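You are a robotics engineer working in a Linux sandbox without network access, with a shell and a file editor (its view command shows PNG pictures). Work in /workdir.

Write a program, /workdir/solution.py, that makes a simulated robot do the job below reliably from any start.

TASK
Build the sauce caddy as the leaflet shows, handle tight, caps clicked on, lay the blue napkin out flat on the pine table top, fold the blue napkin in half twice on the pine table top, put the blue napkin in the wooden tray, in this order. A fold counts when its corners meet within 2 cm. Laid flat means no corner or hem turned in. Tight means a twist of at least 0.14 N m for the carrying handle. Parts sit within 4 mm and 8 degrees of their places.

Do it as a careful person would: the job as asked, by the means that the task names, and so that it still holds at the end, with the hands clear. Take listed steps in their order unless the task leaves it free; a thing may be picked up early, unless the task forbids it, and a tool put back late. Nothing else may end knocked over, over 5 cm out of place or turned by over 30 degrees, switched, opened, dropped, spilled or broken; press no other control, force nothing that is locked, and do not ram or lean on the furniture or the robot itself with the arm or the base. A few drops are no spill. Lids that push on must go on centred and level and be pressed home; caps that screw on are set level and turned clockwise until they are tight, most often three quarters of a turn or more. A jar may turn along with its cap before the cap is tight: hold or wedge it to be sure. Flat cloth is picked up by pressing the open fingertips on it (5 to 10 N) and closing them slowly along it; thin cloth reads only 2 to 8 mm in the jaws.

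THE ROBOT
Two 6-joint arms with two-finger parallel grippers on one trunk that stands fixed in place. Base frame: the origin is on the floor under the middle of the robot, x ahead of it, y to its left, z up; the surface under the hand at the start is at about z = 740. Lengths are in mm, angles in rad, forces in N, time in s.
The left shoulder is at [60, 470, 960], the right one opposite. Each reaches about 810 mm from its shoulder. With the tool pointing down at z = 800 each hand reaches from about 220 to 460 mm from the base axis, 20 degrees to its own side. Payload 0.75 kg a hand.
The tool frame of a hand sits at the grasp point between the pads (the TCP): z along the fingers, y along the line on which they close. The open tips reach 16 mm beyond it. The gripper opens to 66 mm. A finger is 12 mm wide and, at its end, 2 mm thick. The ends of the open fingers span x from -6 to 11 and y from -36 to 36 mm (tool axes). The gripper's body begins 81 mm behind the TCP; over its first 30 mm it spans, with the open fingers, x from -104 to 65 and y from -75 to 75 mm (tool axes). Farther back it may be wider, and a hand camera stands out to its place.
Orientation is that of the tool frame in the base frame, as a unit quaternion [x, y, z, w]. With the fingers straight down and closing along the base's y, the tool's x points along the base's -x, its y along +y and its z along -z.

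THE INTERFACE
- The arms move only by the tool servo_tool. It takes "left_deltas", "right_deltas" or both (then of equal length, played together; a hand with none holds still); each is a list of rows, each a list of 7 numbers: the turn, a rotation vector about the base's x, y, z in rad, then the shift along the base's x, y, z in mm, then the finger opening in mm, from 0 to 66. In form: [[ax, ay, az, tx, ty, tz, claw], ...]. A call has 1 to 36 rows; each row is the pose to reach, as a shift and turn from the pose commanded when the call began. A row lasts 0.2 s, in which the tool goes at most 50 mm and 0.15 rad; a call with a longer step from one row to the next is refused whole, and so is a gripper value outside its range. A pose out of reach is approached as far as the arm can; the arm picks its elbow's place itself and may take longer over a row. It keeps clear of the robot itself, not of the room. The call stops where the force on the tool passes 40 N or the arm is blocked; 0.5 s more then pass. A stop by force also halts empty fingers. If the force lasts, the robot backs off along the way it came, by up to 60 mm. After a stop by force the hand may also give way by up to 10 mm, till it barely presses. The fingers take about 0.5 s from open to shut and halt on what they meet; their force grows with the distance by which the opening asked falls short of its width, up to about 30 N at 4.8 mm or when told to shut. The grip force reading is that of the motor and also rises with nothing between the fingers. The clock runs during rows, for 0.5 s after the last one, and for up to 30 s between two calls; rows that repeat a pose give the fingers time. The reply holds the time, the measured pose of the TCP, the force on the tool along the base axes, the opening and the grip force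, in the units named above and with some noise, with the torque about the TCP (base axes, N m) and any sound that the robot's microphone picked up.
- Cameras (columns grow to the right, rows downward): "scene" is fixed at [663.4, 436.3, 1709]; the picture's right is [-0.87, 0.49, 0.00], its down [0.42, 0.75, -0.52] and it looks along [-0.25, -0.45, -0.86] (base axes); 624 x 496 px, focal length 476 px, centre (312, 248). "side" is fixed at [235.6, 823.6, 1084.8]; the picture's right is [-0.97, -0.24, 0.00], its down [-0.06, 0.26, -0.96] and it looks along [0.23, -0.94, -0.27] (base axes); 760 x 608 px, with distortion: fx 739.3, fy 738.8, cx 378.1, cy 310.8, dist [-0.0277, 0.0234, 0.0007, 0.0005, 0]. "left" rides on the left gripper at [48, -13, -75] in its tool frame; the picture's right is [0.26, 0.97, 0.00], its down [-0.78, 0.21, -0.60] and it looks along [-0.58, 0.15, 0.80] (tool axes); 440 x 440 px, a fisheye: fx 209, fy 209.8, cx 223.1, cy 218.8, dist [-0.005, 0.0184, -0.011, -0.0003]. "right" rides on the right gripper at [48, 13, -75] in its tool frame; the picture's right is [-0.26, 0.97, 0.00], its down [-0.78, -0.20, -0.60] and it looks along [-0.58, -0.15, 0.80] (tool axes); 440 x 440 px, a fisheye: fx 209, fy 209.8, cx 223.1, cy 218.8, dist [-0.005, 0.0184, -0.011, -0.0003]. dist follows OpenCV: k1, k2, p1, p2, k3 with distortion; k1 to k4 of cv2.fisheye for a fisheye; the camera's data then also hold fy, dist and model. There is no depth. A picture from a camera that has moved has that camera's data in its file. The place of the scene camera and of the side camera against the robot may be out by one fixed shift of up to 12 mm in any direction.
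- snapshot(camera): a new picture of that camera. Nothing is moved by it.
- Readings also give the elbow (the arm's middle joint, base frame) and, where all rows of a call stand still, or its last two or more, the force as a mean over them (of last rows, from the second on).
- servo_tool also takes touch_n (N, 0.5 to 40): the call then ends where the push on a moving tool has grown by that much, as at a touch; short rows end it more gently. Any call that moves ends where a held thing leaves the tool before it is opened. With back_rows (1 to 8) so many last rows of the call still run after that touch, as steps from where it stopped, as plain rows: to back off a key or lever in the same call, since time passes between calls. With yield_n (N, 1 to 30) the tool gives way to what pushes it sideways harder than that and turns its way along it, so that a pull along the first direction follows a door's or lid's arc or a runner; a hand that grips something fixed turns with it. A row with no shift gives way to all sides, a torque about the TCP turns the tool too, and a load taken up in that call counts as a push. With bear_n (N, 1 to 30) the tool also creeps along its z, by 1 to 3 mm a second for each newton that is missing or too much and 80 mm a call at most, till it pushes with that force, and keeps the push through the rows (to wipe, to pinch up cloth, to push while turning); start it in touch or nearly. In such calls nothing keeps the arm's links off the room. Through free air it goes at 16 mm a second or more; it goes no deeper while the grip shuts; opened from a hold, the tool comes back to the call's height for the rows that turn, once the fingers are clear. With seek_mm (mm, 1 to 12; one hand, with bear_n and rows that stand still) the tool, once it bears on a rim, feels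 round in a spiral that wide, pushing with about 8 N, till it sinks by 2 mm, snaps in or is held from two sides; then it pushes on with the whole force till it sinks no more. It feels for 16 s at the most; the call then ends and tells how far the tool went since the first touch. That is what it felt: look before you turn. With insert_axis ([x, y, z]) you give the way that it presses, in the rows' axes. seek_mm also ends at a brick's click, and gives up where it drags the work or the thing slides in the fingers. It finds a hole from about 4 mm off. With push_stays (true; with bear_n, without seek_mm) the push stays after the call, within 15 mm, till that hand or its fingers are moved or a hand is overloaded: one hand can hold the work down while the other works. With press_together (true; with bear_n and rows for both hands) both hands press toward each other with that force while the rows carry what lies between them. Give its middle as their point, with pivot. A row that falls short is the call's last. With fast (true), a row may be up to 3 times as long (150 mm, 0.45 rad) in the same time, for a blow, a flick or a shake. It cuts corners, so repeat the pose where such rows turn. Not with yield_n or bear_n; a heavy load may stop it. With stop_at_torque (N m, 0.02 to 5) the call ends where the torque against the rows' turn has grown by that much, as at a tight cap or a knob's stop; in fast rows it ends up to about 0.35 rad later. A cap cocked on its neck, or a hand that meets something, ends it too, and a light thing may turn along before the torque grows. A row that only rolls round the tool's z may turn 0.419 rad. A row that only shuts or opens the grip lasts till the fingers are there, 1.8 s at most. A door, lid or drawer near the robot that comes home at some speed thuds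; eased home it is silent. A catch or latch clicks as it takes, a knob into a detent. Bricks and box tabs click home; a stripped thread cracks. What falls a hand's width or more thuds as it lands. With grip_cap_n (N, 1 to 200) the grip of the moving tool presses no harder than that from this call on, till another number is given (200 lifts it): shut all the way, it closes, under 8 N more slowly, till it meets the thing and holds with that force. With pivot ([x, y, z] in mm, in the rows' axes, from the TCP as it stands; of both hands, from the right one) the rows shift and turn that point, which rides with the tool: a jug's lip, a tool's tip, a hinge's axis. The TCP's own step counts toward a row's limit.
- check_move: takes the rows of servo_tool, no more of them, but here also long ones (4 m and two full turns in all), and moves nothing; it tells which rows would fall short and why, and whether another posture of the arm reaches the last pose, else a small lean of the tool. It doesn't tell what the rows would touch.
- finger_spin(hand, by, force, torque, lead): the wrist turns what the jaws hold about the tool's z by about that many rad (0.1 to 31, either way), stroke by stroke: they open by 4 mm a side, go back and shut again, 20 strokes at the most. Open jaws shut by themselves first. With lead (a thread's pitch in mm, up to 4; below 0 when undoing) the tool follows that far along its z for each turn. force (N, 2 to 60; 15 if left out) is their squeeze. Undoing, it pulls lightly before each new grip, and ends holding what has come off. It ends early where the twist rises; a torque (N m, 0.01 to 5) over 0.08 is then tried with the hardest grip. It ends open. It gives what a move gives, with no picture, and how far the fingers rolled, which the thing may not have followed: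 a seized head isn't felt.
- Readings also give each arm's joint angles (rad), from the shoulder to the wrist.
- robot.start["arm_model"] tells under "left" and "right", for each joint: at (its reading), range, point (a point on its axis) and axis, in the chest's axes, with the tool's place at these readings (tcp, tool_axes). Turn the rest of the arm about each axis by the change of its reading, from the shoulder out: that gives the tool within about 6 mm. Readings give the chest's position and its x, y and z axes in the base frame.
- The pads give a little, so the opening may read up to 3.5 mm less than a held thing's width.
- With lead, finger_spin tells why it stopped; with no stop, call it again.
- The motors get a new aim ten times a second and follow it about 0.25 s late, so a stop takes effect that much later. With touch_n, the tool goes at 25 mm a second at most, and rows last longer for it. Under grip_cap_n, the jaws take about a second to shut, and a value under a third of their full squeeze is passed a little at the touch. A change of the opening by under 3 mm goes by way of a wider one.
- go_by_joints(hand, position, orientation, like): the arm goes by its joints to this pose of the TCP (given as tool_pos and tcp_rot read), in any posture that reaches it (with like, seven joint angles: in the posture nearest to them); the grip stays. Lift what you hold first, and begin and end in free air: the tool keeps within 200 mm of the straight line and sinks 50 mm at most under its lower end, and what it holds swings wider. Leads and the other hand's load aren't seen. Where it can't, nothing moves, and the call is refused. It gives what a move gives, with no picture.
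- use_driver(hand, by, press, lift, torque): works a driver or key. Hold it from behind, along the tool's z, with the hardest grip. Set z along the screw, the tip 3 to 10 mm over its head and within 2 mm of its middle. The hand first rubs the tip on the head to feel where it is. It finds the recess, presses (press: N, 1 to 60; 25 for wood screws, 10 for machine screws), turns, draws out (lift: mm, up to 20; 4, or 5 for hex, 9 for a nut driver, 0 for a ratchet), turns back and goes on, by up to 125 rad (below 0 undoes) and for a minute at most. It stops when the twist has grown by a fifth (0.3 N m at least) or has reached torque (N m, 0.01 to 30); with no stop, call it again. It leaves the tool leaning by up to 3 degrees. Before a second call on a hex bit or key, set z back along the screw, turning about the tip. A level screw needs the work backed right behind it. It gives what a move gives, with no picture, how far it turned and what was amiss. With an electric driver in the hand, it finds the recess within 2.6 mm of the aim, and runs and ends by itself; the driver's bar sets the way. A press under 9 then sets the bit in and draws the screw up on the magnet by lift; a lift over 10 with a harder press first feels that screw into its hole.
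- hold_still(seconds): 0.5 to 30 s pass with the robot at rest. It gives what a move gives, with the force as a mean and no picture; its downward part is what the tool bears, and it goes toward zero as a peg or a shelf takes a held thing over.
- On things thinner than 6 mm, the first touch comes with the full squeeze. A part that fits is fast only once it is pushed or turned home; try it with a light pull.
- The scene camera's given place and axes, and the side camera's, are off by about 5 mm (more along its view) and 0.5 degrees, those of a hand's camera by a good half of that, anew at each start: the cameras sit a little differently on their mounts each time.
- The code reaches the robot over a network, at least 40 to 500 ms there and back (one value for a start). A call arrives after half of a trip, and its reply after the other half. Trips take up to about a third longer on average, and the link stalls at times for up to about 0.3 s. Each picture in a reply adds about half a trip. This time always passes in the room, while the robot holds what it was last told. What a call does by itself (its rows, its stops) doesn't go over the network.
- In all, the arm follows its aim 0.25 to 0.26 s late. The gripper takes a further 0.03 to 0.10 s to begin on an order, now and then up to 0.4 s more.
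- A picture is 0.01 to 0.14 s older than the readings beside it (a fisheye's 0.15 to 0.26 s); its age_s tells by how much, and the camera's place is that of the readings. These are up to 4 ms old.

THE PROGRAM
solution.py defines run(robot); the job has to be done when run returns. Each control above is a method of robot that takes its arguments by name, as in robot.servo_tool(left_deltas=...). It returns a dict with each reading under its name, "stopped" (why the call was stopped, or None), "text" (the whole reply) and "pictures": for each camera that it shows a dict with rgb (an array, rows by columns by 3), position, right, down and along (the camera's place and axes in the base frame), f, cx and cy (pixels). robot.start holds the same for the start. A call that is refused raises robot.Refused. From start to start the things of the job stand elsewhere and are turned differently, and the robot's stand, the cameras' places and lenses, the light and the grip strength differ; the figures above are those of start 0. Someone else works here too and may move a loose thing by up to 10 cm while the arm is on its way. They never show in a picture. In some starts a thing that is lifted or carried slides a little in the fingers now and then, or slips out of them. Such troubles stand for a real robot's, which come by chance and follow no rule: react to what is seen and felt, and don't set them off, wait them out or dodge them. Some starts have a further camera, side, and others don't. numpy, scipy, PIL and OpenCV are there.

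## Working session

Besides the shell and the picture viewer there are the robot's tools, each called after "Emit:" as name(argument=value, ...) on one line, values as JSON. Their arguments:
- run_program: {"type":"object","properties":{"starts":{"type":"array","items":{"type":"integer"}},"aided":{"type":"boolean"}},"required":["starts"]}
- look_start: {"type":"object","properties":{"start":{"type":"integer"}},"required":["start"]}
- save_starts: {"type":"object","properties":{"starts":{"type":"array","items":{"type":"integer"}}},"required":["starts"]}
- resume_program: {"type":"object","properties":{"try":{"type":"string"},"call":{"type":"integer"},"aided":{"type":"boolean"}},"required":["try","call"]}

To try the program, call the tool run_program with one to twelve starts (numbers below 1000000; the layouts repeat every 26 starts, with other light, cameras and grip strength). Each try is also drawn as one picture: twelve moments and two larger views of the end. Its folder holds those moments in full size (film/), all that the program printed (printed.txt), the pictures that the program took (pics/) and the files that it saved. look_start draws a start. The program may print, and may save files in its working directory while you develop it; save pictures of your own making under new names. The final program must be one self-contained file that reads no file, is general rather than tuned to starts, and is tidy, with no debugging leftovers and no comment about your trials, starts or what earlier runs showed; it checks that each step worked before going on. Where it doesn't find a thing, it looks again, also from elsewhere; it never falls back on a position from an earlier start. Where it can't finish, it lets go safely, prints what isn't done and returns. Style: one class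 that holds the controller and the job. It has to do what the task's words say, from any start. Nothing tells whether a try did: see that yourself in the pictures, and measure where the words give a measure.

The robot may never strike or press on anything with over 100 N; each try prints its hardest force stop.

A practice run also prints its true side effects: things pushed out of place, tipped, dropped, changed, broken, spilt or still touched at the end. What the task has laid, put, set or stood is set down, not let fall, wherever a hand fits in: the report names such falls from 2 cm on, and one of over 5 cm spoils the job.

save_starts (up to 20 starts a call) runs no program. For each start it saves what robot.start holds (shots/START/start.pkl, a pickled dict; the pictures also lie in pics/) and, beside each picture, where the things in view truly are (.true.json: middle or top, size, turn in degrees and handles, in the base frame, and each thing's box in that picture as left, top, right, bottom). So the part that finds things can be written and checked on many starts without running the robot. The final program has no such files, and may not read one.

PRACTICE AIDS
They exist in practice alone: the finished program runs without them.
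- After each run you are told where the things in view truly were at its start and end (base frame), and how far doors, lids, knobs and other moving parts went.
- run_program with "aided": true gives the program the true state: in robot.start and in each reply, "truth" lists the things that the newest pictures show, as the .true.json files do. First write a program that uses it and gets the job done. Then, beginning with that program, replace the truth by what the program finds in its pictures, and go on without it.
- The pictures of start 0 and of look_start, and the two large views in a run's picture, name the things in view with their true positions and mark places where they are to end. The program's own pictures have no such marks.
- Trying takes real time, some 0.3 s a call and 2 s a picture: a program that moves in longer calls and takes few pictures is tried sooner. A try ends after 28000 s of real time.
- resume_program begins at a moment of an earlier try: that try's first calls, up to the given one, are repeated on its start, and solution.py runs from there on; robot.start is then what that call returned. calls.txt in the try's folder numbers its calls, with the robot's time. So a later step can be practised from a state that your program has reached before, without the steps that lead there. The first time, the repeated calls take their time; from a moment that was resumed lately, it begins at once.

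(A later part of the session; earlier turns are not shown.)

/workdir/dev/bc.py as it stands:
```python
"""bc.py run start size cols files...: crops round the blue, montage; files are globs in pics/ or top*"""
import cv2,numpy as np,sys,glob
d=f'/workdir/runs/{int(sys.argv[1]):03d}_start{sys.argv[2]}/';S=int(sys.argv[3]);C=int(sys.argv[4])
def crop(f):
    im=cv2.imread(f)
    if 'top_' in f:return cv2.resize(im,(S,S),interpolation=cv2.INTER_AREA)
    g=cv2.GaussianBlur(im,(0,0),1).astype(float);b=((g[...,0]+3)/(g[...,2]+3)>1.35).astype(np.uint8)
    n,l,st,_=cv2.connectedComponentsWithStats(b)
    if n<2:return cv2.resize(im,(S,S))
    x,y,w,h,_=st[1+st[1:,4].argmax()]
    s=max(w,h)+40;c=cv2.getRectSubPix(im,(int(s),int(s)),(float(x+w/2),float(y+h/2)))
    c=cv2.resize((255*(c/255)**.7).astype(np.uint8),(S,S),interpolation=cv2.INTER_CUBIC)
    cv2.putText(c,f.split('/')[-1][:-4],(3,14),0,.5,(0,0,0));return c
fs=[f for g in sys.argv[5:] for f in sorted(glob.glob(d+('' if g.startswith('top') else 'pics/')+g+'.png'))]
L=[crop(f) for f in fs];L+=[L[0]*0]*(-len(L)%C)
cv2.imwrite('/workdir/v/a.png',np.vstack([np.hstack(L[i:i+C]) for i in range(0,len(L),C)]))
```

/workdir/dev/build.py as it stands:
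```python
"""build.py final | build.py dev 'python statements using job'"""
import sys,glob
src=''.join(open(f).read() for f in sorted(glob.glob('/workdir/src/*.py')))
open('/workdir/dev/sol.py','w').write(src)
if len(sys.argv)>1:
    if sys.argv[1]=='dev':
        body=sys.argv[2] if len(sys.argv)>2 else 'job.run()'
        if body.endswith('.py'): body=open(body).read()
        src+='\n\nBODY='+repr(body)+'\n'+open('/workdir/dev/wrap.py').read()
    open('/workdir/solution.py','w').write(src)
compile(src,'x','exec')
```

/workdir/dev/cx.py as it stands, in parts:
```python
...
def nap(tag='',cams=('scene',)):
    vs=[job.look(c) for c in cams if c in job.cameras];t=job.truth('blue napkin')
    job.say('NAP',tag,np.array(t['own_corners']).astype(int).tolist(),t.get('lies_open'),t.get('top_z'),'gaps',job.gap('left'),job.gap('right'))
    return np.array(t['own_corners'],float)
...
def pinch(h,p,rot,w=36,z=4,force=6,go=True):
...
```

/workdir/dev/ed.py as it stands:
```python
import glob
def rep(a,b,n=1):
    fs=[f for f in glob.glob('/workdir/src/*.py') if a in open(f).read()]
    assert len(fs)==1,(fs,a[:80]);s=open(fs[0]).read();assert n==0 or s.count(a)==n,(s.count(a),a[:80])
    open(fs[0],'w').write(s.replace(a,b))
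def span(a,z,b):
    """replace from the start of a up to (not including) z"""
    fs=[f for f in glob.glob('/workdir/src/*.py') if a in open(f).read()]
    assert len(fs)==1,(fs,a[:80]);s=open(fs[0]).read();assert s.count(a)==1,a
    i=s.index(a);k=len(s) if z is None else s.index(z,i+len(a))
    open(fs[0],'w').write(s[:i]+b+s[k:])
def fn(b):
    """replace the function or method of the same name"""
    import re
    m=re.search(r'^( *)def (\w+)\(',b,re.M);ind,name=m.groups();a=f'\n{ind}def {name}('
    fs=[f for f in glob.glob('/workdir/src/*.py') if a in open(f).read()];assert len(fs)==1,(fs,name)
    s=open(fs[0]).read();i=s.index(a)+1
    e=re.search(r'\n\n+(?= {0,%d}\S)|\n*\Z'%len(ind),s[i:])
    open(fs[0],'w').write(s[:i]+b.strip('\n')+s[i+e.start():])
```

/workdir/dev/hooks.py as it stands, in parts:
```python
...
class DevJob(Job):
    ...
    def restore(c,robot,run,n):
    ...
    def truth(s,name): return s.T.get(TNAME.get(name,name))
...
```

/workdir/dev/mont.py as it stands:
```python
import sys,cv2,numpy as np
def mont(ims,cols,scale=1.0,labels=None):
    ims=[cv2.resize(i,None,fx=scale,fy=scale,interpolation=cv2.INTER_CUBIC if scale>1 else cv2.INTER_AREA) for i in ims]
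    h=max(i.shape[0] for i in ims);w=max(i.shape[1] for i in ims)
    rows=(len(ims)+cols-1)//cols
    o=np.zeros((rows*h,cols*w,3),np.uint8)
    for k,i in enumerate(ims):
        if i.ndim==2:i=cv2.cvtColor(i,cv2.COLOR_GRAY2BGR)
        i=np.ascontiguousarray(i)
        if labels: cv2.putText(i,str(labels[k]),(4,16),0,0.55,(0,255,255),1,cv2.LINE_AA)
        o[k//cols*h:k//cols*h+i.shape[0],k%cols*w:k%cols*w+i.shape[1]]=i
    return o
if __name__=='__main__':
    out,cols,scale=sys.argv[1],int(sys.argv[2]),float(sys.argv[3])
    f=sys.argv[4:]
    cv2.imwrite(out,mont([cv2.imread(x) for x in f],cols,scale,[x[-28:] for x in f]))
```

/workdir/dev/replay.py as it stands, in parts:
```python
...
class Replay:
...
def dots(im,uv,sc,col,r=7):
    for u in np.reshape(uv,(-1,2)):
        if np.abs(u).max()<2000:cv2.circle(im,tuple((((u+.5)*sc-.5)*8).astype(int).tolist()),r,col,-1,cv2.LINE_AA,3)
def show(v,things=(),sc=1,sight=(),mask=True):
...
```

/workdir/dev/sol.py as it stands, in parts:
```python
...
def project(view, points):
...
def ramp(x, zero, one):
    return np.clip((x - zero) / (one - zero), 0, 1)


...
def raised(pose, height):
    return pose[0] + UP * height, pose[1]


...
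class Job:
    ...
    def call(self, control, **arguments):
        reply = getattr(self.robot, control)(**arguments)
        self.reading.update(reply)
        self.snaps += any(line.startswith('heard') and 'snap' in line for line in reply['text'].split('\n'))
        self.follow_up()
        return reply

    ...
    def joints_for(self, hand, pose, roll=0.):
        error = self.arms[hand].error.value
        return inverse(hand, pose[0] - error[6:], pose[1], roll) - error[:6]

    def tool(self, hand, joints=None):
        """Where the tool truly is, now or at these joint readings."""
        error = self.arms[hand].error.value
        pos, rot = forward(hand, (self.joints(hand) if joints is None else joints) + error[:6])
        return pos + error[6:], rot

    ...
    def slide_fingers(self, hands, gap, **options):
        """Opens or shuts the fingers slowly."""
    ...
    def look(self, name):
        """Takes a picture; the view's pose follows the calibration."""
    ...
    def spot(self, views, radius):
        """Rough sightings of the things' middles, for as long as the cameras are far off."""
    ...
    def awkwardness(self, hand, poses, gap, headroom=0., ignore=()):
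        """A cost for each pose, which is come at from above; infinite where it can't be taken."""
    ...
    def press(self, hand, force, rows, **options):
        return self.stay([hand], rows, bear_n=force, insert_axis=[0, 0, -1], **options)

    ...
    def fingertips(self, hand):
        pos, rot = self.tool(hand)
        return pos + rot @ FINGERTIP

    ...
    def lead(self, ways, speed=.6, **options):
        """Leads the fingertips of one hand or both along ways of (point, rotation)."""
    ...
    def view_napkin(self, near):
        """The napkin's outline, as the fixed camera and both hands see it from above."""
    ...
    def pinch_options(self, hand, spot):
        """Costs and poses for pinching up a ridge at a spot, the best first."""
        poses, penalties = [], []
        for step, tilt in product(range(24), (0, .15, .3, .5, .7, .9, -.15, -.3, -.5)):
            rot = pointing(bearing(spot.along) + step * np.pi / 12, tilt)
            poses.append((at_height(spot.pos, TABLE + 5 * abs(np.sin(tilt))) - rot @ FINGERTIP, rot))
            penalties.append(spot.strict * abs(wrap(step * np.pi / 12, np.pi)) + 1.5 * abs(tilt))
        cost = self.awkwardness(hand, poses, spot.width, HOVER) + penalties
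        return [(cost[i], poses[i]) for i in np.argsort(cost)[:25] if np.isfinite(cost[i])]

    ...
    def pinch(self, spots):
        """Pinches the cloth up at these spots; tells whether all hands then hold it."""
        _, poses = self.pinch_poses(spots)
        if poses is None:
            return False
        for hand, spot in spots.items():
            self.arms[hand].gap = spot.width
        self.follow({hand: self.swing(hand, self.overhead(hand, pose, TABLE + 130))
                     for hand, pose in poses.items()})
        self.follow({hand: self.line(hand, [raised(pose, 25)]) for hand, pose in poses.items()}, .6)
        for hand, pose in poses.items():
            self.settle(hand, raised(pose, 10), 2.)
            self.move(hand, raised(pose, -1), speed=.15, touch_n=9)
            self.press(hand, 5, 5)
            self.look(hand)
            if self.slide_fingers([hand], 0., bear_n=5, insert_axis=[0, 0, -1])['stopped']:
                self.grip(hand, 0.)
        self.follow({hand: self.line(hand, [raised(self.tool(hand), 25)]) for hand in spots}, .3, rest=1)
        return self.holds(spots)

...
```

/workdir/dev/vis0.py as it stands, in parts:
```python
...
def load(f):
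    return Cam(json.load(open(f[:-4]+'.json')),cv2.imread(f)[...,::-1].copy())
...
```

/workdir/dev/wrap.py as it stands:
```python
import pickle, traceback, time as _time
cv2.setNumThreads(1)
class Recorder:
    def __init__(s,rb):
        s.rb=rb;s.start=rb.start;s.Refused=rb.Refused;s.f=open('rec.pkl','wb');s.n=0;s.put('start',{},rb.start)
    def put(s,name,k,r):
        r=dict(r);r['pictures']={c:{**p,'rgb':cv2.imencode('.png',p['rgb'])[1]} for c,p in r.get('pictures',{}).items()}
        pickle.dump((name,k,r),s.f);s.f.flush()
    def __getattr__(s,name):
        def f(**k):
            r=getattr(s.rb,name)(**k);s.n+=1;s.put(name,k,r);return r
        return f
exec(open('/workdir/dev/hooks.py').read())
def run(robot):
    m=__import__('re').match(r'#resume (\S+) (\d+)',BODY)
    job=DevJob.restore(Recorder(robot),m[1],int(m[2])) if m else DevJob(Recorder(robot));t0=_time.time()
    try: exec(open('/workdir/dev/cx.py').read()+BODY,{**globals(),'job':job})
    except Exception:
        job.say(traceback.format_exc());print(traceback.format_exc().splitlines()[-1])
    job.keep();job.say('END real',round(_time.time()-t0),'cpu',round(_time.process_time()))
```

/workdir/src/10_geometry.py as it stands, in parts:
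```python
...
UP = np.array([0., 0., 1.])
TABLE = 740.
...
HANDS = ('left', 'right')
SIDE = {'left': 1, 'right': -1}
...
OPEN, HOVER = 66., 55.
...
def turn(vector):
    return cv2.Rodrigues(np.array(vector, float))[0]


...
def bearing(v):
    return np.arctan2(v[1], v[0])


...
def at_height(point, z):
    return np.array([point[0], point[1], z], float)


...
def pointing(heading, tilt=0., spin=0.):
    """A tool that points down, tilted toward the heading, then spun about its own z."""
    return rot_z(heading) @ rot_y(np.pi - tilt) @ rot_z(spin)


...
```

View /workdir/v/a.png

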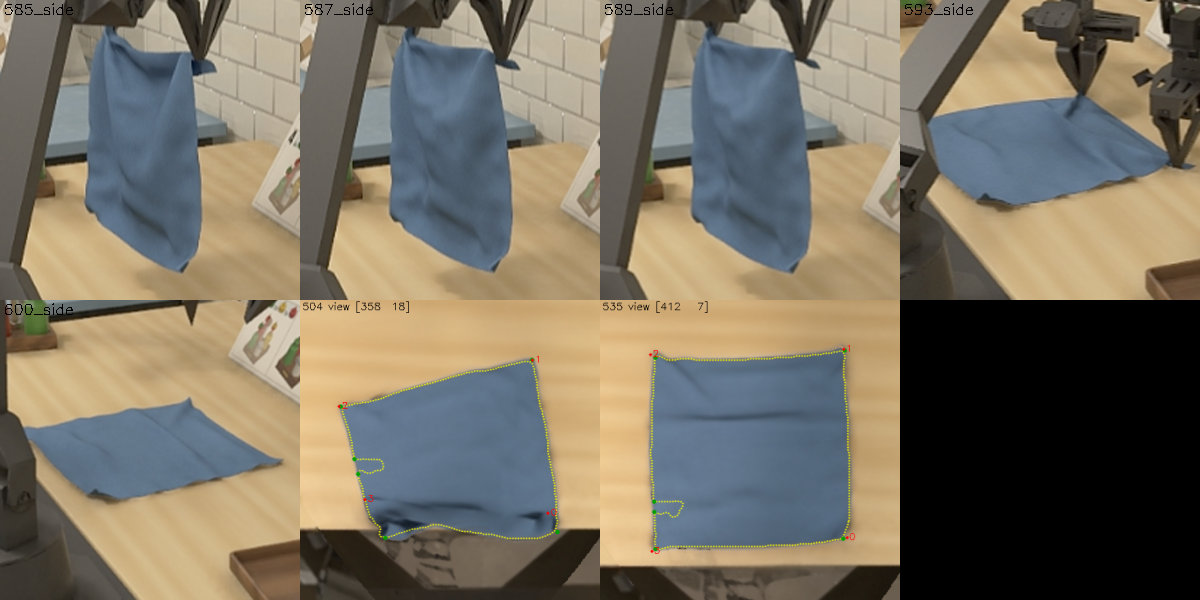

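```bash
cd /workdir/dev; cat >> cx.py <<'E'
def fold(spots,targets,u,peak=115,lean=.7,zend=7):
    assert job.pinch(spots)
    for h in spots:job.look(h)
    S={h:at_height(s.pos,TABLE) for h,s in spots.items()};R={h:job.tool(h)[1] for h in spots};ax=np.cross(UP,u)
    R={h:pointing(bearing(r[:,1])-np.pi/2) if len(spots)==1 else r for h,r in R.items()}
    def W(*st):return {h:[(S[h]+(at_height(targets[h],TABLE)-S[h])*t+UP*z,turn(ax*l)@R[h]) for t,z,l in st] for h in spots}
    job.lead(W((.15,.6*peak,0),(.35,.93*peak,0),(.5,peak,.1*lean)),.4,rest=1);job.hang('peak')
    job.lead(W((.68,.9*peak,.4*lean),(.87,.55*peak,.8*lean),(.97,25,lean)),.4,rest=1);job.hang('near')
    for h in spots:job.look(h)
    for i in range(2):job.lead(W((1,zend,lean)),.3,rest=1)
    job.hang('down')
    job.slide_fingers(list(spots),14.);job.hang('open')
    job.lead({h:[(job.fingertips(h)-u*45,job.tool(h)[1]),(job.fingertips(h)-u*50+UP*80,job.tool(h)[1])] for h in spots},.3,rest=1);job.hang('off')
E
cat > t.py <<'E'
#resume 030_start23 536
c=np.array([405.,0,TABLE]);C=nap('flat');u=np.array([-1.,0,0]);Y=np.array([0,1.,0])
C[0]=(272,-138,742)
fold({h:Record(pos=C[i]+u*10-Y*SIDE[h]*12,along=Y,width=44,strict=9) for h,i in zip(HANDS,(2,1))},{h:C[i]+u*30-Y*SIDE[h]*12 for h,i in zip(HANDS,(3,0))},u)
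o=job.view_napkin(c-(60,0,0));job.look('side')
E
python3 build.py dev t.py
```

```text
(no output)
```

Emit:
resume_program(try="030_start23", call=536, aided=true)

```text
start 23: the program ran to its end; ended at 1230 s after 34 calls; force stops 0; side effects: none; picture: runs/031_start23/film.png
truly, at the start (base frame, mm): sauce caddy middle [380.0, 206.0, 760.0], turned 80.0 degrees; red squeeze bottle middle [603.0, 260.0, 787.0], turned 83.0 degrees; yellow squeeze bottle middle [603.0, 471.0, 787.0], turned 20.0 degrees; green squeeze bottle middle [639.0, 47.0, 787.0], turned 168.0 degrees; salt shaker middle [583.0, -181.0, 778.0], turned 166.0 degrees; carrying handle middle [558.0, -63.0, 811.0], turned -144.0 degrees; red nozzle cap middle [514.0, 250.0, 756.0], turned -19.0 degrees; yellow nozzle cap middle [522.0, 185.0, 756.0], turned -25.0 degrees; green nozzle cap middle [573.0, 374.0, 756.0], turned 77.0 degrees; blue napkin middle [449.0, 5.0, 765.0], its own corners [[428.0, 31.0, 743.0], [430.0, -77.0, 743.0], [414.0, -26.0, 785.0], [458.0, 117.0, 741.0]], 20% lying open; pine table top top [590.0, 0.0, 740.0], turned 90.0 degrees; tray top [450.0, -473.0, 745.0], turned 173.0 degrees
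truly, at the end (base frame, mm): sauce caddy middle [398.0, 600.0, 760.0], turned 81.0 degrees; red squeeze bottle middle [357.0, 571.0, 795.0], turned 133.0 degrees; yellow squeeze bottle middle [367.0, 641.0, 795.0], turned -34.0 degrees; green squeeze bottle middle [427.0, 560.0, 795.0], turned -74.0 degrees; salt shaker middle [438.0, 631.0, 786.0], turned 70.0 degrees; carrying handle middle [398.0, 600.0, 839.0], turned -108.0 degrees; red nozzle cap middle [357.0, 571.0, 848.0], turned -24.0 degrees; yellow nozzle cap middle [367.0, 641.0, 848.0], turned -31.0 degrees; green nozzle cap middle [427.0, 560.0, 848.0], turned -148.0 degrees; blue napkin middle [328.0, 2.0, 744.0], its own corners [[307.0, -147.0, 741.0], [298.0, -118.0, 759.0], [260.0, 147.0, 771.0], [285.0, 142.0, 741.0]], 49% lying open; pine table top top [590.0, 0.0, 740.0], turned 90.0 degrees; tray top [450.0, -473.0, 745.0], turned 173.0 degrees; wooden tray middle [450.0, -473.0, 751.0], turned 173.0 degrees
```

```bash
cd /workdir; grep -v -E "settle|press" runs/031_start23/log.txt | cut -c1-200; python3 dev/bc.py 31 23 300 4 '*side' 'top*'
```

```text
537 t1169 NAP flat [[284, -135, 758], [561, -130, 747], [553, 154, 749], [264, 152, 744]] 0.93 758.0 gaps 66.1 65.8
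537 t1169 > pinch ({left:rec,right:rec})
550 t1201 = pinch True gaps 2.0 1.6
554 t1206 HANG peak [[312, -145, 758], [397, -126, 876], [390, 145, 882], [285, 141, 744]] tips [391. 140. 863.] [ 399. -119.  864.] span 259.3 Fy -4.5 3.3 g 2.0 1.6
555 t1209   < servo_tool {}  ['right hand out of reach, approached as far as the arm can: row 9 (row 9: joint 6 at its end (1 is at the shoulder); short by 15.0 mm and 0.035 rad)']
556 t1209 HANG near [[312, -145, 758], [306, -131, 840], [287, 144, 841], [285, 141, 744]] tips [296. 138. 823.] [ 312. -123.  828.] span 262.3 Fy -3.8 5.6 g 1.9 1.6
559 t1212   < servo_tool {}  ['right hand out of reach, approached as far as the arm can: row 2 (row 2: joint 6 at its end (1 is at the shoulder); short by 5.0 mm and 0.017 rad)']
560 t1213   < servo_tool {}  ['right hand out of reach, approached as far as the arm can: row 1 (row 1: joint 6 at its end (1 is at the shoulder); short by 2.0 mm and 0.052 rad)']
561 t1213 HANG down [[312, -145, 758], [302, -131, 837], [284, 144, 836], [285, 141, 744]] tips [293. 138. 818.] [ 308. -123.  826.] span 262.6 Fy -3.7 2.5 g 1.9 1.6
563 t1216 HANG open [[307, -147, 741], [298, -118, 759], [260, 147, 771], [285, 142, 741]] tips [291. 142. 815.] [ 312. -128.  825.] span 271.3 Fy 0.8 -1.3 g 13.7 14.5
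565 t1220 HANG off [[307, -147, 741], [298, -118, 759], [260, 147, 771], [285, 142, 741]] tips [344. 143. 896.] [ 365. -126.  913.] span 269.8 Fy 0.0 0.9 g 13.7 14.5
569 t1228 NAP view [[307, -147, 741], [298, -118, 759], [260, 147, 771], [285, 142, 741]] 0.49 771.0 gaps 65.8 65.8
569 t1228    area 202 [(332, -146, 168, 0), (401, -149, 82, 4), (400, 145, 90, 3), (261, 147, 102, 0), (270, -135, 117, 2)]
570 t1228 END real 137 cpu 2
```

View /workdir/v/a.png

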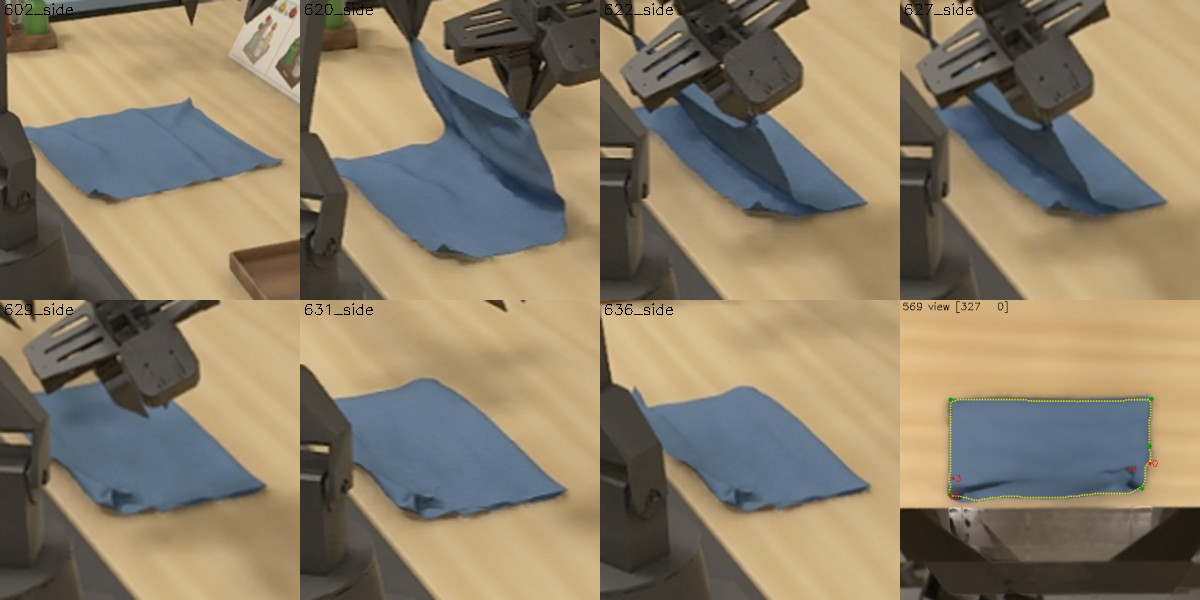

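```bash
cd /workdir; cat > dev/fc.py <<'E'
"""fc.py run start size cols globs: crops round the fingertips of hand pictures"""
import cv2,numpy as np,sys,glob,os
d=f'/workdir/runs/{int(sys.argv[1]):03d}_start{sys.argv[2]}/';S=int(sys.argv[3]);C=int(sys.argv[4]);W=int(os.environ.get('W',190))
def crop(f):
    c=cv2.getRectSubPix(cv2.imread(f),(W,W),(222.,185.))
    c=cv2.resize((255*(c/255)**.7).astype(np.uint8),(S,S),interpolation=cv2.INTER_CUBIC)
    cv2.putText(c,f.split('/')[-1][:-4],(3,14),0,.5,(0,0,0));return c
fs=sorted(f for f in glob.glob(d+'pics/*.png') if 'left' in f or 'right' in f)
fs=eval('fs['+sys.argv[5]+']') if ':' in sys.argv[5] else [fs[int(i)] for i in sys.argv[5].split(',')]
L=[crop(f) for f in fs];L+=[L[0]*0]*(-len(L)%C)
cv2.imwrite('/workdir/v/a.png',np.vstack([np.hstack(L[i:i+C]) for i in range(0,len(L),C)]))
E
python3 dev/fc.py 31 23 300 4 0:4
```

```text
(no output)
```

View /workdir/v/a.png

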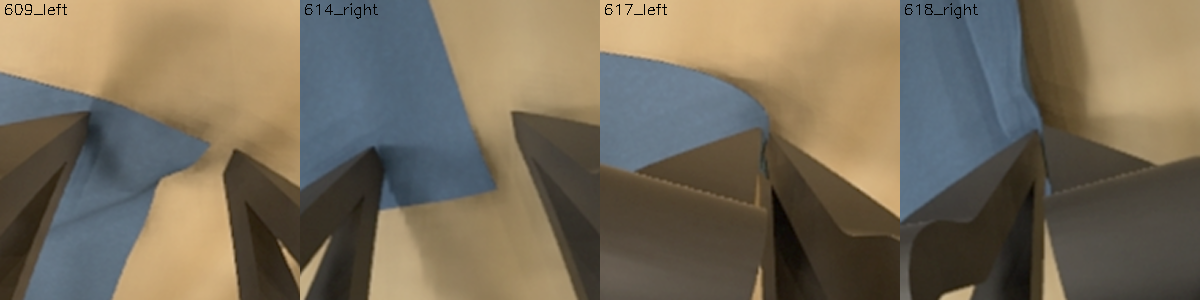

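```bash
cd /workdir/dev; cat > t.py <<'E'
#resume 031_start23 570
h='left';job.arms[h].gap=0.;R=pointing(-1.57)
def go(*ps,sp=.4):job.lead({h:[(np.array(p,float)+(0,0,TABLE),R) for p in ps]},sp,rest=1)
def st(tag):
    job.look(h);t=job.truth('blue napkin');job.say(tag,np.array(t['own_corners']).astype(int).tolist(),job.fingertips(h).round())
go((310,138,50),sp=1);st('before')
go((305,138,7));go((300,138,6));go((250,138,6),sp=.2);st('stroked')
go((250,138,40));st('lifted')
go((285,138,7));go((255,138,6),sp=.2);job.press(h,5,5);st('pressed');go((250,138,40));st('lifted')
go((285,138,7));go((255,138,6),sp=.2);job.press(h,5,5);job.call('hold_still',seconds=15);st('pressed long');go((250,138,40));st('lifted')
job.call('hold_still',seconds=20);st('waited')
h='right';job.arms[h].gap=16.;R=pointing(1.57+.6)
go((320,-105,50),sp=1);st('before')
go((320,-105,7));go((315,-108,6));go((255,-140,6),sp=.2);st('stroked');go((255,-140,40));st('lifted')
E
python3 build.py dev t.py
```

```text
(no output)
```

Emit:
resume_program(try="031_start23", call=570, aided=true)

```text
start 23: the program ran to its end; ended at 1308 s after 31 calls; force stops 0; side effects: none; picture: runs/032_start23/film.png
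truly, at the start (base frame, mm): sauce caddy middle [380.0, 206.0, 760.0], turned 80.0 degrees; red squeeze bottle middle [603.0, 260.0, 787.0], turned 83.0 degrees; yellow squeeze bottle middle [603.0, 471.0, 787.0], turned 20.0 degrees; green squeeze bottle middle [639.0, 47.0, 787.0], turned 168.0 degrees; salt shaker middle [583.0, -181.0, 778.0], turned 166.0 degrees; carrying handle middle [558.0, -63.0, 811.0], turned -144.0 degrees; red nozzle cap middle [514.0, 250.0, 756.0], turned -19.0 degrees; yellow nozzle cap middle [522.0, 185.0, 756.0], turned -25.0 degrees; green nozzle cap middle [573.0, 374.0, 756.0], turned 77.0 degrees; blue napkin middle [449.0, 5.0, 765.0], its own corners [[428.0, 31.0, 743.0], [430.0, -77.0, 743.0], [414.0, -26.0, 785.0], [458.0, 117.0, 741.0]], 20% lying open; pine table top top [590.0, 0.0, 740.0], turned 90.0 degrees; tray top [450.0, -473.0, 745.0], turned 173.0 degrees
truly, at the end (base frame, mm): sauce caddy middle [398.0, 600.0, 760.0], turned 81.0 degrees; red squeeze bottle middle [357.0, 571.0, 795.0], turned 133.0 degrees; yellow squeeze bottle middle [367.0, 641.0, 795.0], turned -34.0 degrees; green squeeze bottle middle [427.0, 560.0, 795.0], turned -74.0 degrees; salt shaker middle [438.0, 631.0, 786.0], turned 70.0 degrees; carrying handle middle [398.0, 600.0, 839.0], turned -108.0 degrees; red nozzle cap middle [357.0, 571.0, 848.0], turned -24.0 degrees; yellow nozzle cap middle [367.0, 641.0, 848.0], turned -31.0 degrees; green nozzle cap middle [427.0, 560.0, 848.0], turned -148.0 degrees; blue napkin middle [322.0, 2.0, 743.0], its own corners [[304.0, -148.0, 741.0], [213.0, -126.0, 743.0], [230.0, 151.0, 747.0], [285.0, 142.0, 741.0]], 60% lying open; pine table top top [590.0, 0.0, 740.0], turned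 90.0 degrees; tray top [450.0, -473.0, 745.0], turned 173.0 degrees; wooden tray middle [450.0, -473.0, 751.0], turned 173.0 degrees
```

```bash
cd /workdir; grep -v -E "settle|  press" runs/032_start23/log.txt | cut -c1-200; W=240 python3 dev/fc.py 32 23 220 6 0:12
```

```text
572 t1232 before [[307, -147, 741], [298, -118, 759], [260, 147, 771], [285, 142, 741]] [308. 143. 782.]
576 t1239 stroked [[307, -147, 741], [299, -117, 758], [230, 149, 751], [285, 142, 741]] [252. 136. 749.]
578 t1241 lifted [[307, -147, 741], [299, -117, 758], [231, 149, 751], [285, 142, 741]] [248. 140. 779.]
582 t1247 pressed [[307, -147, 741], [299, -117, 758], [231, 149, 751], [285, 142, 741]] [259. 134. 746.]
584 t1249 lifted [[307, -147, 741], [299, -117, 758], [231, 149, 751], [285, 142, 741]] [248. 140. 771.]
589 t1272 pressed long [[307, -147, 741], [299, -117, 758], [231, 149, 751], [285, 142, 741]] [257. 135. 743.]
591 t1274 lifted [[307, -147, 741], [298, -117, 758], [235, 148, 759], [285, 142, 741]] [249. 141. 772.]
593 t1295 waited [[307, -147, 741], [298, -117, 758], [235, 148, 759], [285, 142, 741]] [249. 140. 775.]
595 t1298 before [[307, -147, 741], [298, -117, 758], [235, 148, 759], [285, 142, 741]] [ 316. -110.  780.]
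599 t1305 stroked [[304, -148, 741], [213, -126, 743], [230, 151, 747], [285, 142, 741]] [ 257. -137.  750.]
601 t1307 lifted [[304, -148, 741], [213, -126, 743], [230, 151, 747], [285, 142, 741]] [ 253. -142.  779.]
601 t1307 END real 81 cpu 1
```

View /workdir/v/a.png

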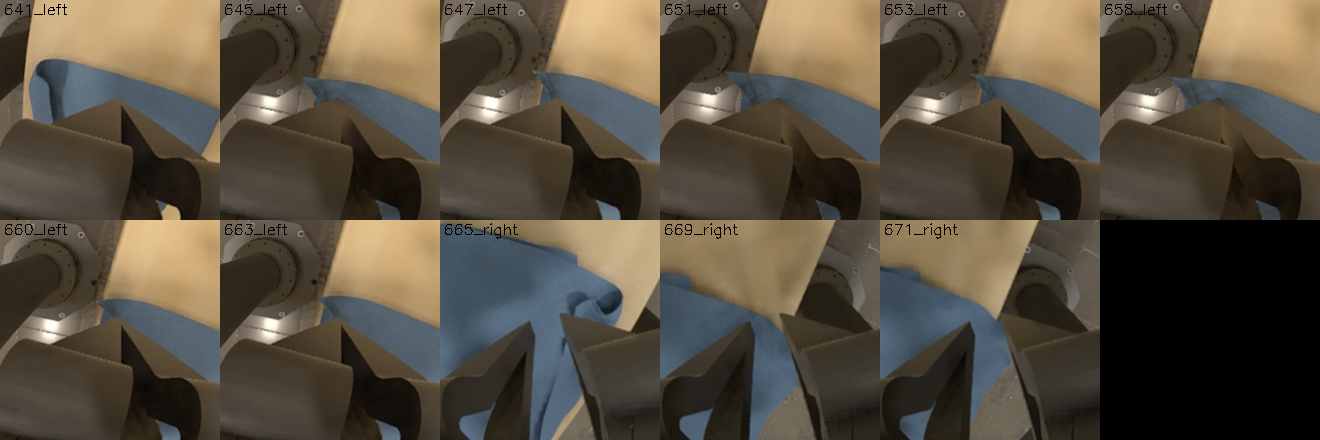

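```bash
cd /workdir/dev; cat >> cx.py <<'E'
def fold(spots,targets,u,peak=85,lean=0,zend=7,gap=14.):
    assert job.pinch(spots)
    for h in spots:job.look(h)
    S={h:at_height(s.pos,TABLE) for h,s in spots.items()};R={h:job.tool(h)[1] for h in spots};ax=np.cross(UP,u)
    R={h:pointing(bearing(r[:,1])-np.pi/2) if len(spots)==1 else r for h,r in R.items()}
    def W(*st):return {h:[(S[h]+(at_height(targets[h],TABLE)-S[h])*t+UP*z,turn(ax*l)@R[h]) for t,z,l in st] for h in spots}
    job.lead(W((.2,.5*peak,0),(.4,.88*peak,0),(.55,peak,.1*lean)),.4,rest=1);job.hang('peak')
    job.lead(W((.7,.9*peak,.4*lean),(.87,.55*peak,.8*lean),(.95,28,lean)),.4,rest=1);job.hang('near')
    for h in spots:job.look(h)
    for i in range(2):job.lead(W((1,zend,lean)),.3,rest=1)
    job.hang('down')
    job.slide_fingers(list(spots),gap);job.hang('open')
    job.lead({h:[(at_height(job.fingertips(h)+u*50,TABLE+zend),job.tool(h)[1])] for h in spots},.2,rest=1);job.hang('stroked')
    job.lead({h:[(job.fingertips(h)+UP*80,job.tool(h)[1])] for h in spots},.5,rest=1)
E
python3 - <<'E'
from ed import *
rep("""        cost = self.awkwardness(hand, poses, spot.width, HOVER) + penalties
""","""            penalties[-1] += 5 * ramp(abs(self.joints_for(hand, poses[-1])[5]), 1.6, 2.6)
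        cost = self.awkwardness(hand, poses, spot.width, HOVER) + penalties
""")
rep("raised(self.tool(hand), 25)]) for hand in spots}, .3, rest=1)","raised(self.tool(hand), 15)]) for hand in spots}, .3, rest=1)")
E
cat > t.py <<'E'
#resume 030_start23 536
c=np.array([405.,0,TABLE]);C=nap('flat');u=np.array([-1.,0,0]);Y=np.array([0,1.,0])
C[0]=(272,-138,742)
fold({h:Record(pos=C[i]+u*8-Y*SIDE[h]*14,along=Y,width=44,strict=9) for h,i in zip(HANDS,(2,1))},{h:C[i]+u*30-Y*SIDE[h]*14 for h,i in zip(HANDS,(3,0))},u)
o=job.view_napkin(c-(60,0,0));job.look('side')
E
python3 build.py dev t.py
```

```text
(no output)
```

Emit:
resume_program(try="030_start23", call=536, aided=true)

```text
start 23: the program ran to its end; ended at 1224 s after 35 calls; force stops 0; side effects: none; picture: runs/033_start23/film.png
truly, at the start (base frame, mm): sauce caddy middle [380.0, 206.0, 760.0], turned 80.0 degrees; red squeeze bottle middle [603.0, 260.0, 787.0], turned 83.0 degrees; yellow squeeze bottle middle [603.0, 471.0, 787.0], turned 20.0 degrees; green squeeze bottle middle [639.0, 47.0, 787.0], turned 168.0 degrees; salt shaker middle [583.0, -181.0, 778.0], turned 166.0 degrees; carrying handle middle [558.0, -63.0, 811.0], turned -144.0 degrees; red nozzle cap middle [514.0, 250.0, 756.0], turned -19.0 degrees; yellow nozzle cap middle [522.0, 185.0, 756.0], turned -25.0 degrees; green nozzle cap middle [573.0, 374.0, 756.0], turned 77.0 degrees; blue napkin middle [449.0, 5.0, 765.0], its own corners [[428.0, 31.0, 743.0], [430.0, -77.0, 743.0], [414.0, -26.0, 785.0], [458.0, 117.0, 741.0]], 20% lying open; pine table top top [590.0, 0.0, 740.0], turned 90.0 degrees; tray top [450.0, -473.0, 745.0], turned 173.0 degrees
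truly, at the end (base frame, mm): sauce caddy middle [398.0, 600.0, 760.0], turned 81.0 degrees; red squeeze bottle middle [357.0, 571.0, 795.0], turned 133.0 degrees; yellow squeeze bottle middle [367.0, 641.0, 795.0], turned -34.0 degrees; green squeeze bottle middle [427.0, 560.0, 795.0], turned -74.0 degrees; salt shaker middle [438.0, 631.0, 786.0], turned 70.0 degrees; carrying handle middle [398.0, 600.0, 839.0], turned -108.0 degrees; red nozzle cap middle [357.0, 571.0, 848.0], turned -24.0 degrees; yellow nozzle cap middle [367.0, 641.0, 848.0], turned -31.0 degrees; green nozzle cap middle [427.0, 560.0, 848.0], turned -148.0 degrees; blue napkin middle [311.0, 7.0, 741.0], its own corners [[294.0, -139.0, 741.0], [215.0, -132.0, 723.0], [218.0, 146.0, 714.0], [279.0, 152.0, 741.0]], 57% lying open; pine table top top [590.0, 0.0, 740.0], turned 90.0 degrees; tray top [450.0, -473.0, 745.0], turned 173.0 degrees; wooden tray middle [450.0, -473.0, 751.0], turned 173.0 degrees
```

```bash
cd /workdir; grep -v -E "settle|press" runs/033_start23/log.txt | cut -c1-200; python3 dev/bc.py 33 23 300 4 '*side' 'top*'
```

```text
537 t1169 NAP flat [[284, -135, 758], [561, -130, 747], [553, 154, 749], [264, 152, 744]] 0.93 758.0 gaps 66.1 65.8
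537 t1169 > pinch ({left:rec,right:rec})
550 t1199 = pinch True gaps 1.7 1.7
554 t1204 HANG peak [[299, -135, 757], [381, -129, 855], [375, 152, 839], [285, 153, 744]] tips [376. 138. 834.] [ 383. -120.  835.] span 258.6 Fy -4.5 3.7 g 1.7 1.7
556 t1208 HANG near [[294, -139, 741], [253, -133, 791], [248, 151, 776], [281, 152, 741]] tips [249. 138. 771.] [ 255. -125.  770.] span 262.4 Fy -4.9 3.6 g 1.7 1.7
559 t1211   < servo_tool {}  ["right hand out of reach, approached as far as the arm can: row 3 (row 3: the arm would meet the robot's body; short by 3.0 mm and 0.0 rad)"]
560 t1212   < servo_tool {}  ["right hand out of reach, approached as far as the arm can: row 1 (row 1: the arm would meet the robot's body; short by 5.0 mm and 0.0 rad)"]
561 t1212 HANG down [[294, -140, 741], [245, -132, 776], [236, 152, 756], [280, 153, 741]] tips [237. 138. 750.] [ 247. -123.  755.] span 261.9 Fy -3.7 4.5 g 1.7 1.7
563 t1215 HANG open [[294, -139, 741], [238, -117, 779], [227, 134, 768], [279, 152, 741]] tips [236. 143. 747.] [ 247. -126.  752.] span 269.7 Fy -0.5 -0.9 g 14.1 13.4
564 t1217   < servo_tool {}  ["left hand out of reach, approached as far as the arm can: row 5 (row 5: the arm would meet the robot's body; short by 7.0 mm and 0.0 rad)"]
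565 t1217 HANG stroked [[294, -139, 741], [215, -125, 762], [209, 139, 754], [279, 152, 741]] tips [216. 141. 752.] [ 222. -126.  754.] span 267.1 Fy -2.9 3.4 g 14.1 13.4
570 t1222 NAP view [[294, -139, 741], [215, -132, 723], [218, 146, 714], [279, 152, 741]] 0.57 755.0 gaps 65.9 65.8
570 t1222    area 213 [(391, -141, 80, 4), (382, 151, 91, 2), (243, 145, 217, 1), (261, 129, 286, 1), (228, 145, 82, 0), (229, -142, 96, 1)]
571 t1222 END real 152 cpu 2
```

View /workdir/v/a.png

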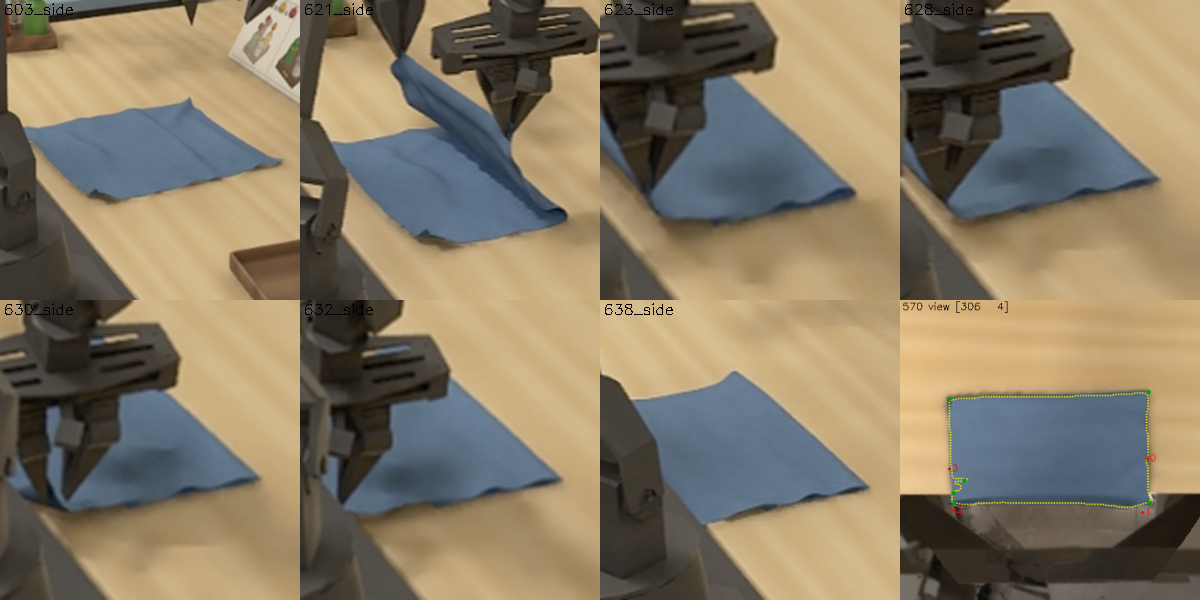

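```bash
cd /workdir/dev; cat >> replay.py <<'E'
def at(run,n):
    """Job restored just before call n+1 of a (possibly resumed) run"""
    d=f'/workdir/runs/{run}';first=pickle.load(open(d+'/states.pkl','rb'))[0]
    rb=Replay(d);j=DevJob.restore(rb,run,n);j.logfile='/dev/stdout';rb.n=n-first
    for _,_,r in rb.L[:rb.n+1]:j.reading.update(r)
    return j
E
python3 - <<'E'
from replay import *
j=at('030_start23',532)
vs=[j.look(c) for c in ('scene','left','right')]
ims=[]
for v in vs:
    im=show(v);im[(v.maps['bare']>100)&(v.clear>100)]//=2;dots(im,project(v,[330,125,742]),1,(0,0,255),16);ims.append(cv2.getRectSubPix(im,(440,440),(float(v.centre[0]),float(v.centre[1]))))
cv2.imwrite('/workdir/v/a.png',np.hstack(ims))
E
```

```text
(no output)
```

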